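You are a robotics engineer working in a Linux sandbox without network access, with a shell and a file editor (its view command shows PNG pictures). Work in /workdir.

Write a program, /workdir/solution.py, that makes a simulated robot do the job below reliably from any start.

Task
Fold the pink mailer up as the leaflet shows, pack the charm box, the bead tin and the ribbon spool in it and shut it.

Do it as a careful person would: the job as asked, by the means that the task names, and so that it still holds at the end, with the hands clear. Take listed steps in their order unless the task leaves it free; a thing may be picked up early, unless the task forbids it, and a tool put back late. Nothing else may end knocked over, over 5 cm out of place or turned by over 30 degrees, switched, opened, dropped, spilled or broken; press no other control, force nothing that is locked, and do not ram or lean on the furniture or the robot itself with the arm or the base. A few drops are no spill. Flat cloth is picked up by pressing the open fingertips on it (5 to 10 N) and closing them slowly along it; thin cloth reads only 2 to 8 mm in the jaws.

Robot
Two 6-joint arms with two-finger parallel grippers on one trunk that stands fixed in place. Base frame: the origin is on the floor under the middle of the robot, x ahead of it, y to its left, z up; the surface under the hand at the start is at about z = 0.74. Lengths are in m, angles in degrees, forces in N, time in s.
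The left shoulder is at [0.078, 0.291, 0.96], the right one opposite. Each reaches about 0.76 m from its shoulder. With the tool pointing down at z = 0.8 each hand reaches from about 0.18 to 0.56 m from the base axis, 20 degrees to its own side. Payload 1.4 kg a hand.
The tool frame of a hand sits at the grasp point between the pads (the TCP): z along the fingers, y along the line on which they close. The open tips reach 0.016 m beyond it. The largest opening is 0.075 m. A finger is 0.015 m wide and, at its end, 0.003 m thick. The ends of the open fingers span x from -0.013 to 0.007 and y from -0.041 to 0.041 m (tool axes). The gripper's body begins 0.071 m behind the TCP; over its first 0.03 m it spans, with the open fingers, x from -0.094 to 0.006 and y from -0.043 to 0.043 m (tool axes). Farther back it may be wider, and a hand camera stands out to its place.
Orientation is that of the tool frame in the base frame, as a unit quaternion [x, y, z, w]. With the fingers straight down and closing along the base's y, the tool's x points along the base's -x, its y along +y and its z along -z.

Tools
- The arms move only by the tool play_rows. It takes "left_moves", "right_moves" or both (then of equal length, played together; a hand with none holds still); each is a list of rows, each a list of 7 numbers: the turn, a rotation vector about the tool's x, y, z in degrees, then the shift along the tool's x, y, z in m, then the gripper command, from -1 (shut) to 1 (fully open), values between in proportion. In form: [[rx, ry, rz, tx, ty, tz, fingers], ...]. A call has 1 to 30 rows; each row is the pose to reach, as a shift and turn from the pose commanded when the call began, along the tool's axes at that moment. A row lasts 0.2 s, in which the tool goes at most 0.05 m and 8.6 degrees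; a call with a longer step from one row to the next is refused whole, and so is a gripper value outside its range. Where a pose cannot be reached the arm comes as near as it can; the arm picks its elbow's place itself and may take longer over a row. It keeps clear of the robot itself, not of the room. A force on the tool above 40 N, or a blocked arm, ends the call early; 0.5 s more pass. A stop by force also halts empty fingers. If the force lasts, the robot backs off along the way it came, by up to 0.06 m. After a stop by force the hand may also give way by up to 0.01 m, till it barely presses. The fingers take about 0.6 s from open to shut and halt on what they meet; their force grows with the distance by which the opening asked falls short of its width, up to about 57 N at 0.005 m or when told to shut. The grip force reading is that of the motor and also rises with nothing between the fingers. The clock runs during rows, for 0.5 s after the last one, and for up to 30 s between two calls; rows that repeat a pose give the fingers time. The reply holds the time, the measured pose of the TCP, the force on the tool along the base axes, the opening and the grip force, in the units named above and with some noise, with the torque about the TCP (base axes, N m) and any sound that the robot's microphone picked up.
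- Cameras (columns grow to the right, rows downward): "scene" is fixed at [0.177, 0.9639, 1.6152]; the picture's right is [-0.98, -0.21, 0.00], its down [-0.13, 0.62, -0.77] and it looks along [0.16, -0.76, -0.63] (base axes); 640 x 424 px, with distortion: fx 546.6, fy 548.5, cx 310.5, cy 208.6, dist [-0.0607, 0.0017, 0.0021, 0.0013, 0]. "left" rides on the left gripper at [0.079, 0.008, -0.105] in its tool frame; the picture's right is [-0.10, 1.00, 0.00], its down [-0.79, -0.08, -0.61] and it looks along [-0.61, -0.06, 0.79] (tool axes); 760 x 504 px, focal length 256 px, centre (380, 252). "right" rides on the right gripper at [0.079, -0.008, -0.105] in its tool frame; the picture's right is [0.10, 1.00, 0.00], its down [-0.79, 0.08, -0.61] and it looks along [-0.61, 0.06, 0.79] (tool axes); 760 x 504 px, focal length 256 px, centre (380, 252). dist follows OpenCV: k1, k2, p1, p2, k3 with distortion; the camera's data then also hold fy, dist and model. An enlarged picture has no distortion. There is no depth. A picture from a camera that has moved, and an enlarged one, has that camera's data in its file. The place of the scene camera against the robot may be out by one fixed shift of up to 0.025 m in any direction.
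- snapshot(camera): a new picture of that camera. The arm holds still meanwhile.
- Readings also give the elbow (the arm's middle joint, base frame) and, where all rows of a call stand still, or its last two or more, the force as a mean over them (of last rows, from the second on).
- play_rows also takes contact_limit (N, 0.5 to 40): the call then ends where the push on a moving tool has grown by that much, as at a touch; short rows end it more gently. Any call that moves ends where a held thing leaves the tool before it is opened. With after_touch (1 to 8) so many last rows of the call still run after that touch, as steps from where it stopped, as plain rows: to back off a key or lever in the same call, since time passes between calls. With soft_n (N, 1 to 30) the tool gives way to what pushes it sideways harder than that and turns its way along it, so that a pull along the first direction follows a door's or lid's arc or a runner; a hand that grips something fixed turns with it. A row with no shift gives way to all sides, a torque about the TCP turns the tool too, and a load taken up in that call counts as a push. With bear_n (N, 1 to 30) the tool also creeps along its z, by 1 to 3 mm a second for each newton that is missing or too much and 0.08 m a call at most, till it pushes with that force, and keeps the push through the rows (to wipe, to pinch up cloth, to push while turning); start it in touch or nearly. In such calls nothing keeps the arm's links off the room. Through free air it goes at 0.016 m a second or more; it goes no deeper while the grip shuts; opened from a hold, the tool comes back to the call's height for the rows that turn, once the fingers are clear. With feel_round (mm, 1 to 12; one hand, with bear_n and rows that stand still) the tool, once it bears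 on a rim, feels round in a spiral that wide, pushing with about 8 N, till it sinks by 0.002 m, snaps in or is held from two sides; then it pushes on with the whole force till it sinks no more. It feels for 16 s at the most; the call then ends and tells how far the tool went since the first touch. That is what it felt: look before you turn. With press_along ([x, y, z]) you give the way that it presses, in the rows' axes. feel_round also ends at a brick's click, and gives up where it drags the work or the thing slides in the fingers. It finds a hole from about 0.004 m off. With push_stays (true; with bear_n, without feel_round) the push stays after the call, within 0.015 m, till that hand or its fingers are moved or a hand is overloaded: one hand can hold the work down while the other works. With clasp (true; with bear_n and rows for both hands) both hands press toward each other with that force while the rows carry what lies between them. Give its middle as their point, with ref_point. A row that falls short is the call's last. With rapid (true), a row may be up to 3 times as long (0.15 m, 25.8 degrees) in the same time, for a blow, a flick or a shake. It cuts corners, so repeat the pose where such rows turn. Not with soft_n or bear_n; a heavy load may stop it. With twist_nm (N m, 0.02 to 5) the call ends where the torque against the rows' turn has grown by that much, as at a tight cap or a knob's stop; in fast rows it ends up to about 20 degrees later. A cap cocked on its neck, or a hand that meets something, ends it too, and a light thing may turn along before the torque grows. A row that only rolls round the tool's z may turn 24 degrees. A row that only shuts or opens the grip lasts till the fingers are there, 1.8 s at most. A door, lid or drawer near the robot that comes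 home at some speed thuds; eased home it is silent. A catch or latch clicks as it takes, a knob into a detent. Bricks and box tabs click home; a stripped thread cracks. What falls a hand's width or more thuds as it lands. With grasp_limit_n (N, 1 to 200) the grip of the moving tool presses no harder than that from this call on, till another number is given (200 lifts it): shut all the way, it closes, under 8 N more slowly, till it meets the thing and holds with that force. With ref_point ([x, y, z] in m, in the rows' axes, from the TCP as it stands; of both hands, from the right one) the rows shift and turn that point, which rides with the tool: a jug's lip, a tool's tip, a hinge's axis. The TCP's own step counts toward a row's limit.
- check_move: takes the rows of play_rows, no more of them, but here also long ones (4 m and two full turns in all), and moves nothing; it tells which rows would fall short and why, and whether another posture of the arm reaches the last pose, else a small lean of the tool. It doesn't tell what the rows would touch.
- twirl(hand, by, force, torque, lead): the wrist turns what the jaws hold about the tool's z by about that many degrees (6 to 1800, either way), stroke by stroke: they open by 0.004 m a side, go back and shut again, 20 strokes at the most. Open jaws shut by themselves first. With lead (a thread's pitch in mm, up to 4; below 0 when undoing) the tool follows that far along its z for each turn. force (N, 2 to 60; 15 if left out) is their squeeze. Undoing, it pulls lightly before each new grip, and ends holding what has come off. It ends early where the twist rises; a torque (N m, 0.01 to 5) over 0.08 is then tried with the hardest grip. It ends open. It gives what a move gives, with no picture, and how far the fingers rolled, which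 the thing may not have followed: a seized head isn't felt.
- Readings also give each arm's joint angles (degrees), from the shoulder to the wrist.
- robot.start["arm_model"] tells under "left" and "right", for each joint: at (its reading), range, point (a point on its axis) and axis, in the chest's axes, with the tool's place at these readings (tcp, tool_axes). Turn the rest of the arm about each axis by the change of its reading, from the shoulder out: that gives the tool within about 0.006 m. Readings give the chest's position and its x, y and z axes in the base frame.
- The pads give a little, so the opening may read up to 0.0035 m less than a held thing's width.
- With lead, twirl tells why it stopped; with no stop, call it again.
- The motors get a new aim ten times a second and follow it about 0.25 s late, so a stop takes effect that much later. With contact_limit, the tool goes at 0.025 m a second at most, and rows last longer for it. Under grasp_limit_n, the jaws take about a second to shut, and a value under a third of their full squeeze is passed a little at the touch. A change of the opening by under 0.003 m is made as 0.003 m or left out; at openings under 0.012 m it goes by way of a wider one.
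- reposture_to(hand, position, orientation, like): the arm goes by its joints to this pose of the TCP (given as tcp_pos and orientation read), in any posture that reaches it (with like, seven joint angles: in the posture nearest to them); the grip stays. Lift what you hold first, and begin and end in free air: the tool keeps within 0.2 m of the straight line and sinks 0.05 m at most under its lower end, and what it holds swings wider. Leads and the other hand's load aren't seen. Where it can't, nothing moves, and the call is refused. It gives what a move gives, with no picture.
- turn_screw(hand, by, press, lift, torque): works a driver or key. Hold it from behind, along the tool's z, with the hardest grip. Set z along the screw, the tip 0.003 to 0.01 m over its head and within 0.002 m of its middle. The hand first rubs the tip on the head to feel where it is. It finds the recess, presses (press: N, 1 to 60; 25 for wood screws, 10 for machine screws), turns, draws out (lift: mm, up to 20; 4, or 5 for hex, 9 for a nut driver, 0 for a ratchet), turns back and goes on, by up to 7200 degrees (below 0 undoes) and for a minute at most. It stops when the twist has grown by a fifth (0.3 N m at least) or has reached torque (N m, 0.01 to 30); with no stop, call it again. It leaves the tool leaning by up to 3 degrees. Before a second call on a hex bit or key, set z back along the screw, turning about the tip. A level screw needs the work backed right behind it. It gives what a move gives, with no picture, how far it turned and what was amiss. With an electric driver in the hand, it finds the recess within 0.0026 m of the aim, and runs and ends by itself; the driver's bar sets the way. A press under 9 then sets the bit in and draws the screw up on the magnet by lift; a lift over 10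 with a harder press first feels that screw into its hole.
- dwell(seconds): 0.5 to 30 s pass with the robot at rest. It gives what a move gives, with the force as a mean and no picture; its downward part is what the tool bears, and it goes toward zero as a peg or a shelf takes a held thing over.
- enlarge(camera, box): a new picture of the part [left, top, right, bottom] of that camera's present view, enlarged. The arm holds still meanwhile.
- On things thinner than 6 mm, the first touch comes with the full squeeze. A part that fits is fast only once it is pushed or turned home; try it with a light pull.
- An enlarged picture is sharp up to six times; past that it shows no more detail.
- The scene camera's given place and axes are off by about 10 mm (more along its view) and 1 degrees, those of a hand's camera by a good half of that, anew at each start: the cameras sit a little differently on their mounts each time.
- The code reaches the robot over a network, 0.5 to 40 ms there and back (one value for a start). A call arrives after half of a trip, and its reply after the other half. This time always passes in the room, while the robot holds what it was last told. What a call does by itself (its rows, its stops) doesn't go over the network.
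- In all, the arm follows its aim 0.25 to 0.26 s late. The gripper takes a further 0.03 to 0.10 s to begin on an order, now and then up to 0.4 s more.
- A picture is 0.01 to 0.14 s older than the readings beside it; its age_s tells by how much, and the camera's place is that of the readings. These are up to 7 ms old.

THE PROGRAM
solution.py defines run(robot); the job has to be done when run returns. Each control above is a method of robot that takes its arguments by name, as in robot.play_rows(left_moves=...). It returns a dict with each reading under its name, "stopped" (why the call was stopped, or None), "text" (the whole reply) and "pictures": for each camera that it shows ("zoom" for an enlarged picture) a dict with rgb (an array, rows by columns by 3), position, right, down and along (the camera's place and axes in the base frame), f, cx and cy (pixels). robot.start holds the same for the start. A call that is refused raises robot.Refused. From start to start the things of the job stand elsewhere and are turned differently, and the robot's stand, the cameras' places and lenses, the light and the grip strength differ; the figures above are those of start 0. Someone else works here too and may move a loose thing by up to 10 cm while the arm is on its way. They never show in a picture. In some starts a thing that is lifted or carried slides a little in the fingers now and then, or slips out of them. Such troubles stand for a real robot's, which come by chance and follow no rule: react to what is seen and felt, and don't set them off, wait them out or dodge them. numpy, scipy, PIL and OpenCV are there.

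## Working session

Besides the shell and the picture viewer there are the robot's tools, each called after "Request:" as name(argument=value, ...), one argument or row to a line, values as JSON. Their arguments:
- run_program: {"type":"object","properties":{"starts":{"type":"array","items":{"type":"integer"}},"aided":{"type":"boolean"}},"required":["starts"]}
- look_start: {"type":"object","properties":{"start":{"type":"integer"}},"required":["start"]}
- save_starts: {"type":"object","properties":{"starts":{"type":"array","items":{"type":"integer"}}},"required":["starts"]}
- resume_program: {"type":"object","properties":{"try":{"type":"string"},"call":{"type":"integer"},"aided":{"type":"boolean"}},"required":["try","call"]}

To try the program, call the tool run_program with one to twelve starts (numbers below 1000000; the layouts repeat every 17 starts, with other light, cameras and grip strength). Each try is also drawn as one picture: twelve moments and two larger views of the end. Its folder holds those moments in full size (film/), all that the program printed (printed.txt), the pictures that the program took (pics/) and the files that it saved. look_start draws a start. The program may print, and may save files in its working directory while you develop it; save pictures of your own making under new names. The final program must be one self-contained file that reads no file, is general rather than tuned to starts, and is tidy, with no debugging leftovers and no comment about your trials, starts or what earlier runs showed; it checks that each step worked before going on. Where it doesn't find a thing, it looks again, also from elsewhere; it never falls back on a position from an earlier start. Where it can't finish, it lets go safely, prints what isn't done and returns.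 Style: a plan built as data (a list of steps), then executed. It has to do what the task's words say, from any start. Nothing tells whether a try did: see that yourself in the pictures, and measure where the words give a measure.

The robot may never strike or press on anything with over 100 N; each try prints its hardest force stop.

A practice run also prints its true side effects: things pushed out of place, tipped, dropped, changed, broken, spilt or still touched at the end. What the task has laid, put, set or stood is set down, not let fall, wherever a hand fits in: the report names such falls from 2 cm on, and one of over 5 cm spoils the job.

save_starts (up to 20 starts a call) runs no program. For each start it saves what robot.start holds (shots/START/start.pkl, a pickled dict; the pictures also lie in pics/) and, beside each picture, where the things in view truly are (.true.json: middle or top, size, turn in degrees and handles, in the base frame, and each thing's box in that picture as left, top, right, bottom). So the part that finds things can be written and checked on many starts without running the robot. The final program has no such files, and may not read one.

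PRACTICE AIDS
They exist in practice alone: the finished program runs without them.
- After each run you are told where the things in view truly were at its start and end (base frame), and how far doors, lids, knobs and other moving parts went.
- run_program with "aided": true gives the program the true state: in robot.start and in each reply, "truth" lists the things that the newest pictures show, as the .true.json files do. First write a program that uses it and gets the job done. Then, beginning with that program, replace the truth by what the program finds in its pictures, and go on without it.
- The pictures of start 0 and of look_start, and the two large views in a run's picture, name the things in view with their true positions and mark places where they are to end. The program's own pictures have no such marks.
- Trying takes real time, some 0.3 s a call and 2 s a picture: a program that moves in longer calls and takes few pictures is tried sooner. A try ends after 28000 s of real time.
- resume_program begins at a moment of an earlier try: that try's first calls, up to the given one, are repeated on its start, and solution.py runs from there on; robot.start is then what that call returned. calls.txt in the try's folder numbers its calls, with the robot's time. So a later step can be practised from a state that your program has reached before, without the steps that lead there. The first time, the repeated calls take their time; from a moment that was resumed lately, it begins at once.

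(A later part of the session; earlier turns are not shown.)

```bash
cd /workdir; cat src/g_bench.py src/z_plan.py
```

```text
# ---------------------------------------------------------------- what the hands can do to the mailer

PARKED = {"left": downward((0.28, 0.33, 0.97)), "right": downward((0.28, -0.45, 0.97))}

# Where on the table the arms do each step best: x, y, heading, and what of the mailer lies flat meanwhile.
CROSS, BOX = rectangle(0.06, 0.222), rectangle(0.065, 0.095)
STATIONS = {"pry": (0.375, -0.195, -26, OUTLINE),
            "fold": (0.375, -0.12, -65, OUTLINE[OUTLINE[:, 0] > -0.06]),
            "right ears": (0.375, -0.195, -9, CROSS),
            "left ears": (0.36, -0.195, -3, CROSS),
            "right side": (0.362, -0.195, 4, CROSS),
            "left side": (0.368, -0.185, -2, BOX),
            "pack": (0.33, -0.035, -12, np.array(mirrored([(0.11, 0.14), (0.06, 0.14), (-0.065, 0.1)]))),
            "wings": (0.33, -0.08, 13, BOX),
            "shut": (0.468, -0.095, -11, BOX)}


def grip(x, y, lean, flip):
    """The tool's pose in a panel's axes, with its tips at x, y. Without lean (toward y) they point at the crease."""
    z = np.array([-cos(lean), sin(lean), 0])
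    R = np.column_stack([np.cross(flip * Z, z), flip * Z, z])
    return pose(R, np.array([x, y, 0]) - R @ TIP)


class Bench(Rig):
    """The robot at the mailer, whose pose is self.M. Points, directions and forces are given in the mailer's axes."""

    def __init__(self, robot):
        super().__init__(robot)
        self.M, self.angles = None, {}
        self.sure = False                         # whether the last look bore that out
        self.rolled, self.latched = set(), set()  # the sides that have been rolled over, and those whose tabs have clicked in
        self.holder = None                        # the hand that holds the mailer down, and its force
        self.busy = dict.fromkeys(SIDES, False)   # the hands that are at the mailer
        self.tray, self.edge = None, None         # the tray's pose, and an x at which there is table for certain
        self.tries, self.attempt = Counter(), 1

    def demand(self, condition, otherwise):
        if not condition:
            raise Trouble(otherwise)

    def manages(self, what, action, *arguments):
        try:
            action(*arguments)
        except (Trouble, self.robot.Refused) as trouble:
            print(f"Trouble as it went to {what}: {trouble}")
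            return False
        return True

    def perform(self, step):
        """Try a step, take the hands off if it goes wrong, and look at what has come of it."""
        self.tries[step.what] += 1
        self.attempt = self.tries[step.what]
        if not self.manages(step.what, step.action, self):
            self.manages("let go", self.stand_off)
        if self.M is not None and not self.manages("look", self.see, step.outcome):
            self.manages("raise the hands", self.rise)
            self.manages("look", self.see, step.outcome)

    def angle(self, name):
        return self.angles.get(name, 0.0)

    def vec(self, v):
        return np.asarray(v, float) @ self.M[:3, :3].T

    def panel(self, name, changes=None):
        """A panel's pose in the mailer's axes, with some creases at other angles than they have now."""
        return fold({**self.angles, **(changes or {})})[name]

    def place(self, name, changes=None, M=None):
        return (self.M if M is None else M) @ self.panel(name, changes)

    def hand(self, point, z, x, at=TIP):
        """The tool's pose that has its point `at` on `point`, its z along z and its x about along x."""
        R = frame(z, x)
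        return self.M @ pose(R, np.asarray(point, float) - R @ at)

    def off(self, T, by):
        return shifted(T, self.vec(by))

    # looking

    def viewpoint(self, side, target, offsets, askance=0):
        """A pose from which the camera faces the target, past the fingers: from the first offset (back, outward, up)
        that is in easy reach."""
        arm, best = self.arms[side], (-np.inf, None)
        for ahead, aside, up in offsets:
            sight = np.array([ahead, -SIGN[side] * aside, -up])
            for swivel, turn in product((0, 30, -30, 60), (askance, -askance)):
                R = frame(sight, rot(Z, SIGN[side] * swivel) @ (sight * (-1, -1, 0))) @ rot(X, turn) @ rot(Y, 19)
                T = pose(R, target - sight - R @ arm.mount[:3, 3])
                room = min(arm.room(T), 500 * (T[0, 3] - 0.2))
                if room > 12:
                    return T
                best = max(best, (room, T), key=lambda pair: pair[0])
        return best[1]

    def lookout(self, side, higher=0.0):
        offsets = product((0.13, 0.2, 0.07), (0.26 - higher, 0.33), (0.31 + higher, 0.26))
        return self.viewpoint(side, app(self.M, (0.04, 0, 0.04)), offsets, 16)

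    def see(self, outcome=None):
        """Bring the free hands to their lookouts and find the mailer's pose and its creases' angles anew; if in doubt,
        or if it has gone far, once more. The outcome holds the angles that creases were meant to take since the last look."""
        free = [side for side in SIDES if not self.busy[side]]
        for higher, margin in ((0, 0.04), (0.05, 0.15)):
            self.move({side: self.arms[side].swing([self.lookout(side, higher)]) for side in free}, step=0.04, linger=1)
            expected, around = self.M, np.vstack([self.outline(), self.outline(outcome)])
            self.estimate([self.look_at(side, around, margin) for side in free], outcome or {})
            if self.sure and apart(expected, self.M)[0] < 0.05:
                return

    def glance(self, side):
        """Make sure, from where the hand is, that the mailer has not been moved in the meantime."""
        if not any(self.busy.values()):
            self.demand(in_place(self.look(side), self.M, self.angles), "the mailer has been moved")

    def outline(self, changes=None):
        return np.vstack([app(self.M @ T, PANELS[name].corners) for name, T in fold({**self.angles, **(changes or {})}).items()])

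    def look_at(self, side, points, margin):
        """A picture enlarged to the surroundings of these points."""
        arm = self.arms[side]
        local = app(inv(arm.pose @ arm.mount), points)
        depth = np.maximum(local[:, 2:], 0.05)
        pixels, pad = arm.centre + arm.focal * local[:, :2] / depth, arm.focal * margin / depth
        low, high = (pixels - pad).min(0), (pixels + pad).max(0)
        half = arm.centre * min(1, ((high - low) / 2 / arm.centre).max())
        middle = np.clip((low + high) / 2, half, 2 * arm.centre - half)
        return self.look(side, np.r_[middle - half, middle + half].astype(int).tolist())

    def estimate(self, pictures, outcome):
        self.M, self.angles, agreement = track(pictures, self.M, self.angles, outcome, self.locked())
        self.sure = agreement > 0.75

    def locked(self):
        return [name for side in self.latched for name in side_wall(side)] + WINGS * int(self.angle("lid") > 45)

    # moving

    def clear(self, M, outline):
        """The pose M, as much farther to the right as it takes for the outline to stay clear of the tray."""
        points = edge_marks(np.c_[outline, 0 * outline[:, 0]])[0]
        while np.linalg.norm(np.maximum(np.abs(app(inv(self.tray) @ M, points)[:, :2]) - TRAY_HALF, 0), axis=1).min() < 0.012:
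            M = shifted(M, -0.005 * Y)
        return M

    def station(self, name):
        x, y, yaw, outline = STATIONS[name]
        return self.clear(on_table(max(x, self.edge + (0.1 if name == "pry" else 0.055)), y, yaw), outline)

    def is_at(self, name, distance=0.02, angle=6):
        return max(np.divide(apart(self.M, self.station(name)), (distance, angle))) < 1

    def route(self, name):
        goal = self.station(name)
        count = int(max(np.divide(apart(self.M, goal), (0.01, 4)))) + 1
        return [self.clear(between(self.M, goal, (k + 1) / count), STATIONS[name][3]) for k in range(count)]

    def carry(self, station):
        """Slide the mailer to a station with the hands that are at it."""
        if self.is_at(station, 0.006, 2):
            return
        way, held = self.route(station), {side: inv(self.M) @ self.arms[side].aim for side in SIDES if self.busy[side]}
        self.move({side: [M @ G for M in [self.M, *way]] for side, G in held.items()}, dict.fromkeys(held, -1 * Z), step=0.025, linger=1)
        self.M = way[-1]
        if self.holder:
            self.press(self.holder[0], self.arms[self.holder[0]].aim, self.holder[1])

    def come(self, side, goals, opening):
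        """Take a hand through these poses. The other one, unless it is at work on the mailer, makes room."""
        goals = {side: np.reshape(goals, (-1, 4, 4))}
        if not self.busy[OTHER[side]]:
            goals[OTHER[side]] = [PARKED[OTHER[side]]]
        self.arms[side].opening = opening
        self.move({side: self.arms[side].swing(poses) for side, poses in goals.items()}, linger=1)

    def approach(self, side, goals, opening):
        self.come(side, goals, opening)
        self.glance(side)
        self.busy[side] = True

    def leave(self, side, path, **options):
        self.go(side, path, **options)
        self.busy[side] = False
        if self.holder and self.holder[0] == side:
            self.holder = None

    def press(self, side, T, force):
        """Hold the mailer down with the hand at this pose."""
        self.go(side, T, -force * Z, step=0.015, linger=1)
        self.holder = side, force

    def work(self, side, path, pushes=0.0, opening=None, **options):
        """Move one hand, pushing as told; a hand that holds the mailer down leans against that push."""
        if opening is not None:
            self.arms[side].opening = opening
        path = np.reshape(path, (-1, 4, 4))
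        paths, pushes = {side: path}, {side: self.vec(np.broadcast_to(pushes, (len(path), 3)))}
        if self.holder and self.holder[0] != side:
            other, force = self.holder
            paths[other], pushes[other] = self.arms[other].aim, -force * Z - 0.5 * pushes[side][-1] * (1, 1, 0)
        self.move(paths, pushes, **options)

    def insist(self, side, stages, least, most):
        """Go to each stage's pose, pushing in its direction with the force that the hand felt last, within limits."""
        for T, direction in stages:
            force = np.clip(self.arms[side].felt() @ self.vec(direction), least, most)
            self.work(side, T, force * direction, step=0.015)

    def pinch(self, side, name, G, run_up=0.05, opening=0.04):
        T = self.place(name) @ G
        early = shifted(back(T, run_up + 0.02), 0.03 * Z)
        self.approach(side, [early] * int(self.arms[side].room(early) > 3) + [back(T, run_up)], opening)
        self.go(side, T, step=0.02, linger=1)
        self.demand(0.0012 < self.fingers(side, 0, grasp_limit_n=200) < 0.005, f"the {side} hand has missed the {name}")

    def let_go(self, side, run_up=0.07, opening=0.04):
        arm = self.arms[side]
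        self.go(side, arm.aim)
        self.fingers(side, opening)
        self.leave(side, back(arm.aim, run_up))

    def stand_off(self):
        """Take the hands off whatever they are at, out along their fingers and up."""
        for side in sorted(SIDES, key=lambda side: bool(self.holder) and self.holder[0] == side):
            arm = self.arms[side]
            if not self.busy[side]:
                continue
            self.manages("ease off", self.go, side, arm.pose)
            if self.width(side) > 0.001:
                self.manages("open the hand", self.fingers, side, min(self.width(side) + 0.015, 0.075))
            for distance, rise in ((0.06, 0.05), (0.06, 0.0), (0.03, 0.03), (0.0, 0.05)):
                out = back(arm.aim, distance)
                if self.manages("draw back", self.go, side, [out, shifted(out, rise * Z)]):
                    break
        self.busy, self.holder = dict.fromkeys(SIDES, False), None

    def rise(self):
        for side, arm in self.arms.items():
            self.manages("raise a hand", self.go, side, [back(arm.pose, 0.04), shifted(back(arm.pose, 0.04), 0.06 * Z)])


# ---------------------------------------------------------------- the job

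class Job(Folding, Packing, Shutting):

    def survey(self):
        """Find the blank, and calibrate both arms on it."""
        self.M, aside = None, 0.05 * (self.attempt - 1)
        self.move({side: self.arms[side].swing([shifted(PARKED[side], -SIGN[side] * aside * Y)]) for side in SIDES}, linger=1)
        mailer, score = find_blank([*map(self.look, SIDES), Picture(self.call("snapshot", camera="scene")["pictures"]["scene"])])
        self.demand(score > 0.5, "the blank is not to be seen")
        for side in ("right", "left"):
            self.travel(OTHER[side], PARKED[OTHER[side]])
            mailer = calibrate(self, side, mailer)
        self.M, self.angles, self.edge = mailer, {}, app(mailer, np.c_[OUTLINE, 0 * OUTLINE[:, 0]])[:, 0].min()

    def find_tray(self):
        target = np.array([0.42, 0.14 + 0.08 * (self.attempt // 2) * (-1) ** self.attempt, TABLE])
        self.travel("left", self.viewpoint("left", target, [(0.14, 0.1, 0.38), (0.1, 0.1, 0.33)]), linger=1)
        tray, score = find_tray([self.look("left")])
        self.demand(score > 0.45, "the tray is not to be seen")
        self.tray = tray


# A step: what it is, how it is done, the creases' angles that it should leave, how it is known to be done,
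# the steps that have to hold before each try at it, and how often it is tried.
Step = namedtuple("Step", "what action outcome done needs tries", defaults=((), 4))

SLIDE = Step("slide the blank between the hands", Job.slide, {}, lambda job: job.is_at("pry", 0.02, 7), tries=12)
SQUARE = Step("turn the mailer square to the robot", Job.turn_round, {}, lambda job: job.is_at("right ears", 0.06, 22))
EARS = {side: Step(f"fold the {side} ears in", partial(Job.fold_ears, side=side), ears(side, 98),
                   lambda job, side=side: side in job.rolled or all(map(job.ear_is_in, ears(side, 0))), [SQUARE])
        for side in SIDES}
UPRIGHT = Step("stand both walls upright", Job.straighten, {"front wall": 88, "back wall": 81},
               lambda job: "right" in job.rolled or (
                   job.angle("back wall") > 73 and job.angle("front wall") > 84 and job.is_at("right side")))
TO_TRAY = Step("bring the box to the tray", partial(Job.bring_box, station="pack"), {}, lambda job: job.is_at("pack"))
TO_HANDS = Step("bring the box between the hands", partial(Job.bring_box, station="wings"), {},
                lambda job: job.is_at("wings") or job.is_at("shut", 0.07, 20))
PACKED = [Step(f"pack the {name}", partial(Job.pack, name=name), {}, partial(Job.is_packed, name=name), [TO_TRAY], 7)
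          for name in ITEMS]
WINGS_IN = Step("fold the lid's wings in", Job.fold_wings, {"lid": 27, **dict.fromkeys(WINGS, 86)}, Job.wings_are_in,
                [*PACKED, TO_HANDS])
TUCK = Step("tuck the flap in", Job.tuck, {"lid": 90, "tuck flap": 89}, Job.flap_is_in, [WINGS_IN])

PLAN = [
    Step("find the mailer", Job.survey, {}, lambda job: job.M is not None and job.sure),
    Step("find the tray", Job.find_tray, {}, lambda job: job.tray is not None),
    Step("pry the front of the blank up", Job.pry, {"back wall": 16, "tipped": 16},
         lambda job: job.angle("back wall") > 8, [SLIDE], 5),
    Step("start the back crease", Job.tip_up, {"back wall": 48, "tipped": 48}, lambda job: job.angle("back wall") > 32),
    Step("fold the front wall up", Job.fold_front, {"tipped": 0, "back wall": 44, "front wall": 85},
         lambda job: job.angle("front wall") > 70),
    Step("fold the back wall up", Job.fold_back, {"back wall": 80, "lid": -21}, lambda job: job.angle("back wall") > 68),
    EARS["right"],
    EARS["left"],
    *(Step(f"roll the {side} side wall over and lock it", partial(Job.fold_side, side=side),
           {**side_wall(side), "front wall": 89, "back wall": 90}, lambda job, side=side: side in job.latched, needs)
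      for side, needs in (("right", [EARS["right"], UPRIGHT]), ("left", [EARS["left"]]))),
    *PACKED,
    WINGS_IN,
    TUCK,
    Step("press the lid home", Job.press_lid, {"lid": 91, "tuck flap": 89}, lambda job: job.angle("lid") > 86, [TUCK]),
]


def due(job, step):
    """The step itself, or the first of those that it needs which does not hold."""
    return next((due(job, need) for need in step.needs if not need.done(job)), step)


def work_through(job, plan):
    for number, step in enumerate(plan):
        while not step.done(job):
            now = due(job, step)
            if job.tries[now.what] == now.tries:
                print(f"Could not {now.what}. Not done: {'; '.join(step.what for step in plan[number:])}.")
                return
            job.perform(now)
    print("The mailer is folded, packed and shut.")


def run(robot):
    work_through(Job(robot), PLAN)
```

```bash
cd /workdir; cat src/h_fold.py
```

```text
# ---------------------------------------------------------------- folding the blank into a box

# The tool's z and x with a front ear at 55, 105 and 170 degrees.
FRONT_EAR_HANDS = {
    "left": [(0.2, -0.7, -0.67, 0, 0.7, -0.7), (0.1, -0.74, -0.67, 0.1, 0.66, -0.7), (-0.14, -0.72, -0.68, 0.25, 0.66, -0.7)],
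    "right": [(0.1, 0.56, -0.82, 0, 0.8, 0.6), (0, 0.56, -0.83, -0.2, 0.8, 0.58), (-0.15, 0.56, -0.82, -0.2, 0.8, 0.58)]}
# Rolling a side wall over: angles of its top and inner wall, the finger's place on the inner wall, tilt, push in and down.
ROLLING = [(12, 8, 0.015, 35, 5, 2), (36, 12, 0.014, 35, 5, 5.5), (62, 15, 0.013, 32, 4.5, 8.5), (85, 20, 0.013, 28, 3, 11),
           (72, 10, 0.018, 25, 2, 2)]
# Then down round the double wall: height of the tips, opening, tilt, push in and down.
SINKING = [(0.066, 0.046, 8, 2, 2), (0.044, 0.046, 0, 2, 5), (0.03, 0.038, 0, 1, 5), (0.023, 0.038, 0, 0, 2), (0.023, 0.034, 0, 0, 0),
           (0.023, 0.028, 0, 0, 0)]
# From there to where the inner finger lies over the top: height of the outer fingertip and tilt, and the opening.
HOOKING, HOOK = [(0.022, 0), (0.036, 15), (0.046, 30), (0.05, 45)], 0.026
DOUBLE_WALL = 0.009
# The jaws stop a little off what is asked, so several openings near that of the double wall are tried.
TAB_OPENINGS = [(0.0105, 0.0099, 0.0096, 0.0093, 0.0098), (0.0102, 0.0096, 0.009, 0.0099), (0.0108, 0.01, 0.0094, 0.0087)]


class Folding(Bench):

    def slide(self):
        """Press two fingertips on the flat blank and slide it. They slip a third of the way, so they go farther."""
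        goal = self.station("pry")
        share = 1 / max(1, *np.divide(apart(self.M, goal), (0.09, 30)))
        goal = self.clear(between(self.M, goal, share), OUTLINE)
        way = [between(self.M, goal, t) for t in np.linspace(0, 1.45, 9)]

        def on(side, spot):
            poses = []
            for M in way:
                point = app(M, (spot[0], SIGN[side] * spot[1], CARD))
                out = (point - self.arms[side].points[0]) * (1, 1, 0)
                R = frame(unit(out) * np.interp(np.linalg.norm(out), (0.42, 0.66), (0, 0.9)) - Z, -out)
                poses.append(pose(R, point - R @ TIP))
            return poses

        def fit(side, poses):
            slipped = app(inv(self.M), app(poses[4], TIP))[:2].tolist()
            return (cv2.pointPolygonTest(np.float32(OUTLINE), slipped, False) > 0 or poses[0][2, 2] < -0.95) and all(
                T[0, 3] > max(0.25, self.edge + 0.01) and self.arms[side].room(T) > 6 for T in poses[::4])

        spots = [(0, 0.205), (0.03, 0.17), (0.04, 0.12), (0.1, 0.11), (0.19, 0.11), (0.25, 0.05), (-0.09, 0.11), (-0.03, 0.06)]
        choices = [[poses for poses in (on(side, spot) for spot in spots) if fit(side, poses)] for side in SIDES]
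        self.demand(all(choices), "the blank is out of reach")
        paths = dict(zip(SIDES, max(product(*choices), key=lambda pair: pair[0][4][1, 3] - pair[1][4][1, 3])))
        self.move({side: self.arms[side].swing([shifted(path[0], 0.08 * Z)]) for side, path in paths.items()}, opening=0)
        self.glance("right")
        self.busy = dict.fromkeys(SIDES, True)
        self.move({side: shifted(path[0], 0.01 * Z) for side, path in paths.items()})
        self.move({side: path[0] for side, path in paths.items()}, dict.fromkeys(SIDES, -5 * Z), step=0.007, linger=1)
        self.move(paths, {side: 2 * unit(path[-1][:3, 3] - path[0][:3, 3]) - 5 * Z for side, path in paths.items()},
                  step=0.015, linger=2)
        self.move({side: [path[-1], shifted(path[-1], 0.08 * Z)] for side, path in paths.items()})
        self.M, self.busy = goal, dict.fromkeys(SIDES, False)

    def pin_back_wall(self, z, x):
        T = self.hand((0.105, -0.015, CARD), z, x)
        self.approach("right", shifted(T, 0.07 * Z), 0)
        self.go("right", shifted(T, 0.008 * Z))
        self.go("right", T, -3 * Z, step=0.01)
        self.press("right", T, 22)

    def unpin(self):
        T = self.arms["right"].aim
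        self.leave("right", [T, shifted(T, 0.08 * Z)])

    def pry(self):
        """With the back wall pinned, push on the blank's front edge and lift it by friction, which starts the crease."""
        opening, force = 0.05, 4.5 + 1.5 * self.attempt

        def at(angle, radius, tilt=6, rise=0.0):
            point = (0.059 - radius * cos(angle), 0.055, radius * sin(angle) + rise)
            return self.hand(point, (sin(tilt), -0.35, -cos(tilt)), Y, (0, -opening / 2, TIP[2]))

        def lift(top):
            angles = np.linspace(10, top, 6)
            self.work("left", [at(a, 0.178, 6 + 0.3 * a) for a in angles],
                      [rot(Y, a) @ (force, 0, min(a / 8, 2)) for a in angles], step=0.025)

        self.pin_back_wall((-0.08, 0.28, -0.96), (-0.3, -0.95, 0))
        self.approach("left", at(0, 0.195, 15, 0.1), opening)
        self.work("left", at(0, 0.187, rise=0.006), linger=1)
        self.work("left", [at(0, 0.186)] * 2, [0 * Z, -2 * Z], step=0.01)
        self.work("left", at(0, 0.18), (3, 0, -2), step=0.01)
        self.work("left", at(0, 0.18), (force, 0, -4))
        self.demand(any(self.manages("lift the blank", lift, top) for top in (58, 53, 48)), "the hands are in each other's way")
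        self.work("left", [at(29, 0.179, 12), at(29, 0.2, 12)], [rot(Y, 29) @ (0.4 * force, 0, 0), 0 * Z], step=0.015)
        self.leave("left", at(29, 0.2, 12, 0.05))
        self.unpin()

    def tip_up(self):
        """Get a finger under the lifted front and push the floor up past upright, so that it stays tipped."""
        def finger(point, share=0.0):
            return self.hand(point, blend(share, (0, 1), [(0.6, -0.35, -0.72), (0.86, -0.4, -0.31)]), (-0.28, 1, 0))

        angles = np.linspace(16, 102, 10)
        walls = [self.panel("front wall", {"tipped": a}) for a in angles]
        path = [finger(app(P, (0.043, -0.06, np.interp(a, (16, 46), (-0.024, -0.005)))), (a - 16) / 30) for a, P in zip(angles, walls)]
        self.pin_back_wall((-0.25, 0.28, -0.93), (-0.1, -1, 0))
        self.approach("left", finger((-0.135, 0.12, 0.1)), 0)
        self.work("left", [finger((-0.14, 0.125, 0.025)), finger((-0.105, 0.11, 0.016)), finger((-0.098, 0.06, 0.016))], step=0.015)
        self.work("left", path, [np.interp(a, (16, 46), (0.5, 1.5)) * P[:3, 2] for a, P in zip(angles, walls)], step=0.02)
        self.call("dwell", seconds=2)
        self.work("left", path[:2:-1])
        self.leave("left", [self.off(path[3], (-0.03, 0.04, 0)), self.off(path[3], (-0.05, 0.12, 0.12))])
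        self.unpin()

    def fold_front(self):
        """Take the front wall, set the floor down where the hand can turn well, and bend the wall far over."""
        G, tipped, now = grip(0.033, -0.055, -28, -1), self.angle("tipped"), self.angle("front wall")
        self.pinch("right", "front wall", G)
        way = self.route("fold")
        shares = np.linspace(0, 1, len(way) + 1)[1:]
        self.go("right", [self.place("front wall", {"tipped": tipped * (1 - t), "front wall": now + (68 - now) * t}, M) @ G
                          for t, M in zip(shares, way)], np.outer(shares, -3 * Z), step=0.02)
        self.M, self.angles["tipped"] = way[-1], 0

        def at(*angles):
            return [self.place("front wall", {"front wall": a}) @ G for a in angles]

        self.go("right", at(80, 100, 120, 140, 148), np.outer((4, 4, 7, 7, 9), -Z))
        self.call("dwell", seconds=10)
        self.go("right", at(125, 105, 86), -2 * Z)
        self.let_go("right")

    def hold_front(self, side, G, angle):
        self.pinch(side, "front wall", G)
        self.angles["front wall"] = angle
        self.press(side, self.place("front wall") @ G, 10)

    def fold_back(self):
        """Take the lid and bend the back wall far over by it."""
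        G = grip(0.08, -0.065, 33, 1)

        def at(*pairs):
            return [self.place("lid", {"back wall": wall, "lid": lid}) @ G for wall, lid in pairs]

        self.hold_front("left", grip(0.032, -0.06, -15, -1), 72)
        self.see()
        self.pinch("right", "lid", G, 0.07)
        angles = [a for a in (55, 70, 85, 100, 115, 130, 146) if a > self.angle("back wall")]
        self.work("right", at(*((a, min(self.angle("lid"), 100 - a)) for a in angles)),
                  [blend(a, (55, 85, 115, 146), [(-3, 0, -1), (-3, 0, -3), (-3, 0, -8), (-1, 0, -14)]) for a in angles], step=0.02)
        self.call("dwell", seconds=10)
        self.work("right", at((120, -30), (100, -22), (86, -18)))
        self.let_go("right", 0.08)
        self.let_go("left")

    def turn_round(self):
        """Slide the mailer by its front wall to where each hand can work on one side."""
        G = grip(0.032, 0, 0, -1)
        self.pinch("right", "front wall", G)
        self.carry("right ears")
        self.let_go("right", 0.08)

    def hold_front_from(self, side, angle):
        self.hold_front(side, grip(0.032, -SIGN[side] * 0.055, SIGN[side] * 27, SIGN[side]), angle)

    def ear_is_in(self, name):
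        return 80 < self.angle(name) < 118

    def fold_ears(self, side):
        self.hold_front_from(OTHER[side], 83)
        self.carry(side + " ears")
        for end in ("back", "front"):
            if not self.ear_is_in(f"{side} {end} ear"):
                self.see()
                self.fold_ear(side, end)
        self.let_go(OTHER[side])

    def fold_ear(self, side, end):
        """Sweep an ear round with a fingertip until it almost lies on its wall; it springs back to about square."""
        name, s = f"{side} {end} ear", SIGN[side]

        def at(angle):
            if end == "front":
                axes, height = blend(angle, (55, 105, 170), FRONT_EAR_HANDS[side]), np.interp(angle, (30, 90), (0.022, 0.032))
            else:
                turn = np.interp(angle, (20, 70, 160), (0, 10, 50))
                axes, height = (sin(turn), -s * cos(turn), -0.9, -cos(turn), -s * sin(turn), 0), 0.02
            P = self.panel(name, {name: angle})
            point = app(P, (np.interp(angle, (30, 90), (0.044, 0.041)), 0, -0.007))
            return self.hand(point + P[:3, 1] * (height - point[2]) / P[2, 1], axes[:3], axes[3:])

        angles = (-10, 20, 40, 60, 80, 100, 120, 140, 155, 165 if end == "front" else 170)
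        self.approach(side, self.off(at(-33), (0.05 if end == "front" else -0.06, s * 0.07, 0.06)), 0)
        self.work(side, [self.off(at(-33), (0, s * 0.04, 0.005)), at(-33)])
        self.work(side, [at(a) for a in angles], [(1.3 if a < 150 else 2) * self.panel(name, {name: a})[:3, 2] for a in angles],
                  step=0.015)
        self.call("dwell", seconds=5)
        self.leave(side, [at(a) for a in (150, 120, 95, 75)] + [self.off(at(75), (0, s * 0.04, 0.07))])
        self.angles[name] = 98

    def straighten(self):
        """Stand the front wall upright, and push the back wall up from behind a wing of the lid."""
        def at(angle):
            return self.hand(app(self.panel("left lid wing", {"back wall": angle}), (0.036, 0.015, -0.01)), (0.2, -0.88, -0.42), -X)

        self.hold_front_from("right", 92)
        self.see()
        angles = np.linspace(self.angle("back wall"), 100, 4)
        behind = at(angles[0] - 8)
        self.approach("left", self.off(behind, (-0.08, 0.08, 0.02)), 0)
        self.work("left", [self.off(behind, 0.045 * Y), behind])
        self.work("left", [at(a) for a in angles], [0.7 * self.panel("lid", {"back wall": a})[:3, 2] for a in angles], step=0.015)
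        self.call("dwell", seconds=1)
        self.leave("left", [at(80), self.off(at(80), 0.05 * Y), self.off(at(80), (-0.03, 0.08, 0.04))])
        self.carry("right side")
        self.let_go("right")

    def side_hand(self, side, tilt, lean=22):
        """The tool's z for work on a side wall, tilted in across it and leant along it."""
        return np.array([sin(lean), -SIGN[side] * sin(tilt) * cos(lean), -cos(tilt) * cos(lean)])

    def astride(self, side, height, opening, tilt=0):
        """The pose with the jaws across a side wall and the outer finger on its outer face."""
        return self.hand((0, SIGN[side] * (0.0948 - opening / 2), height), self.side_hand(side, tilt), -X)

    def hold_side(self, T, force):
        self.approach("right", back(T, 0.07), 0.035)
        self.go("right", T, step=0.02, linger=1)
        self.demand(0.007 < self.fingers("right", 0.006, grasp_limit_n=200) < 0.012, "the right hand has missed the side wall")
        self.press("right", T, force)

    def bring_box(self, station):
        self.hold_side(self.hand((-0.03, -0.0903, 0.04), self.side_hand("right", 0, 10), -X), 2)
        self.carry(station)
        self.let_go("right")

    def fold_side(self, side):
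        """Raise a side wall, roll it over the ears and click its tabs into the floor. The other hand holds the box."""
        if side == "right":
            G = grip(-0.012, 0, 20, -1)
            self.pinch("left", "left lid wing", G, 0.085)
            self.press("left", self.arms["left"].aim, 8)
            self.angles.update({"back wall": 89, "lid": -19})
            self.press("left", self.place("left lid wing") @ G, 8)
        else:
            self.hold_side(self.astride("right", 0.03, DOUBLE_WALL), 6)
        self.see()
        clicks = self.clicks
        if side in self.rolled:
            self.carry(side + " side")
            self.catch_side(side)
        else:
            self.raise_side(side, *((0.028, 4) if side == "right" else (0.003, 9)))
            if side == "left":
                self.carry("left side")
            self.roll_side(side)
        self.latch_side(side, clicks + 2)
        self.let_go(OTHER[side], 0.1)

    def raise_side(self, side, lift, roll):
        """The other hand lifts this side of the box off the table, so that a finger gets under the wall."""
        out, (other, force) = SIGN[side] * Y, self.holder
        held = self.arms[other].aim

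        def finger(beyond, height, tilt):
            return self.hand(out * (0.0933 + beyond) + height * Z, self.side_hand(side, tilt, 25), -X)

        self.approach(side, [finger(0.16, 0.1, 45), finger(0.155, 0.03, 50)], 0)
        self.go(other, [held, shifted(self.M @ about(-0.093 * out, X, roll * SIGN[side]) @ inv(self.M) @ held, lift * Z)], step=0.015)
        self.go(side, [finger(0.145, 0.016, 55), finger(0.13, 0.008, 55), finger(0.116, 0.007, 55)], step=0.02)
        self.go(other, held, step=0.015)
        self.press(other, held, force)
        angles = np.array([15, 30, 45, 60, 75, 88])
        radii, tilts = np.interp(angles, (10, 60), (0.116, 0.1)), np.interp(angles, (40, 90), (50, 35))
        self.work(side, [finger(r * cos(a - 5), r * sin(a - 5), tilt) for a, r, tilt in zip(angles, radii, tilts)],
                  [1.2 * (Z * cos(a) - out * sin(a)) for a in angles], step=0.02)

    def roll_side(self, side):
        """One finger pushes the inner wall over the top; then the two go down astride the double wall."""
        out, opening = SIGN[side] * Y, 0.034

        def at(top, inner, place, tilt, outer=90):
            P = self.panel(side + " inner wall", {side + " outer wall": outer, side + " wall top": top, side + " inner wall": inner})
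            return self.hand(app(P, (place, 0, -CARD / 2)), self.side_hand(side, tilt), -X, (0.007, -SIGN[side] * opening / 2, TIP[2]))

        self.work(side, at(3, 3, 0.017, 35, 78), -1.5 * out, opening, linger=1, step=0.015)
        for *where, inward, down in ROLLING:
            self.work(side, at(*where), -inward * out - down * Z, step=0.015)
        self.rolled.add(side)
        for height, opening, tilt, inward, down in SINKING:
            self.work(side, self.astride(side, height, opening, tilt), -inward * out - down * Z, opening, step=0.015)

    def latch_side(self, side, clicks):
        """Stroke the inner wall down until its tabs are heard to click in; if they don't, press on its top in between."""
        for number, openings in enumerate(TAB_OPENINGS):
            if number:
                self.work(side, self.hooked(side, *HOOKING[0]), opening=HOOK, linger=1)
                self.work(side, [self.hooked(side, *stage) for stage in HOOKING[1:]], step=0.02)
                self.press_top(side)
            for opening in (0.023, 0.018):
                self.work(side, self.astride(side, 0.025, opening), opening=opening, linger=2)
            for opening in openings:
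                if self.clicks < clicks:
                    self.stroke(side, opening, 4 + 2 * number)
            if self.clicks >= clicks:
                self.latched.add(side)
                self.angles.update(side_wall(side))
                break
        self.fingers(side, 0.04)
        self.leave(side, self.off(self.arms[side].aim, (0.012, 0, 0.085)))

    def stroke(self, side, opening, force):
        """Close the jaws nearly on the double wall, which brings the tabs to their slots, and draw them down."""
        self.work(side, self.astride(side, 0.026, 0.0145), opening=0.0145, linger=1)
        self.work(side, self.astride(side, 0.026, opening), opening=opening, linger=4)
        self.work(side, self.astride(side, 0.017, opening), -force * Z, step=0.01, linger=2)
        self.work(side, self.astride(side, 0.019, opening), opening=0.0145, linger=1)

    def hooked(self, side, height, tilt, opening=HOOK, outer=90):
        """The pose with the outer fingertip on the outer wall at this height, and the inner finger slanting over the top."""
        P = self.panel(side + " outer wall", {side + " outer wall": outer})
        return self.hand(app(P, (height, 0, -0.002)), self.side_hand(side, tilt), -X, (0, SIGN[side] * opening / 2, TIP[2]))

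    def press_top(self, side):
        for force in (8, 15, 22):
            self.work(side, self.hooked(side, 0.036, 45), -force * Z, step=0.01, linger=2)
        self.work(side, [self.hooked(side, *stage) for stage in HOOKING[::-1]], step=0.02)

    def catch_side(self, side):
        """Push a rolled wall that has sprung open upright again, and hook the inner finger over it."""
        inward, now = -1.5 * SIGN[side] * Y, self.angle(side + " outer wall")
        path = [self.hooked(side, 0.05, 45 + (90 - outer) / 5, 0.07, outer) for outer in np.linspace(now - 12, 90, 5)]
        self.approach(side, self.off(path[0], (0, SIGN[side] * 0.04, 0.03)), 0.07)
        self.work(side, path, inward, step=0.015)
        for opening in (0.058, 0.046, 0.036, HOOK):
            self.work(side, self.hooked(side, 0.05, 45, opening), inward)
            self.fingers(side, opening)
        self.press_top(side)
```

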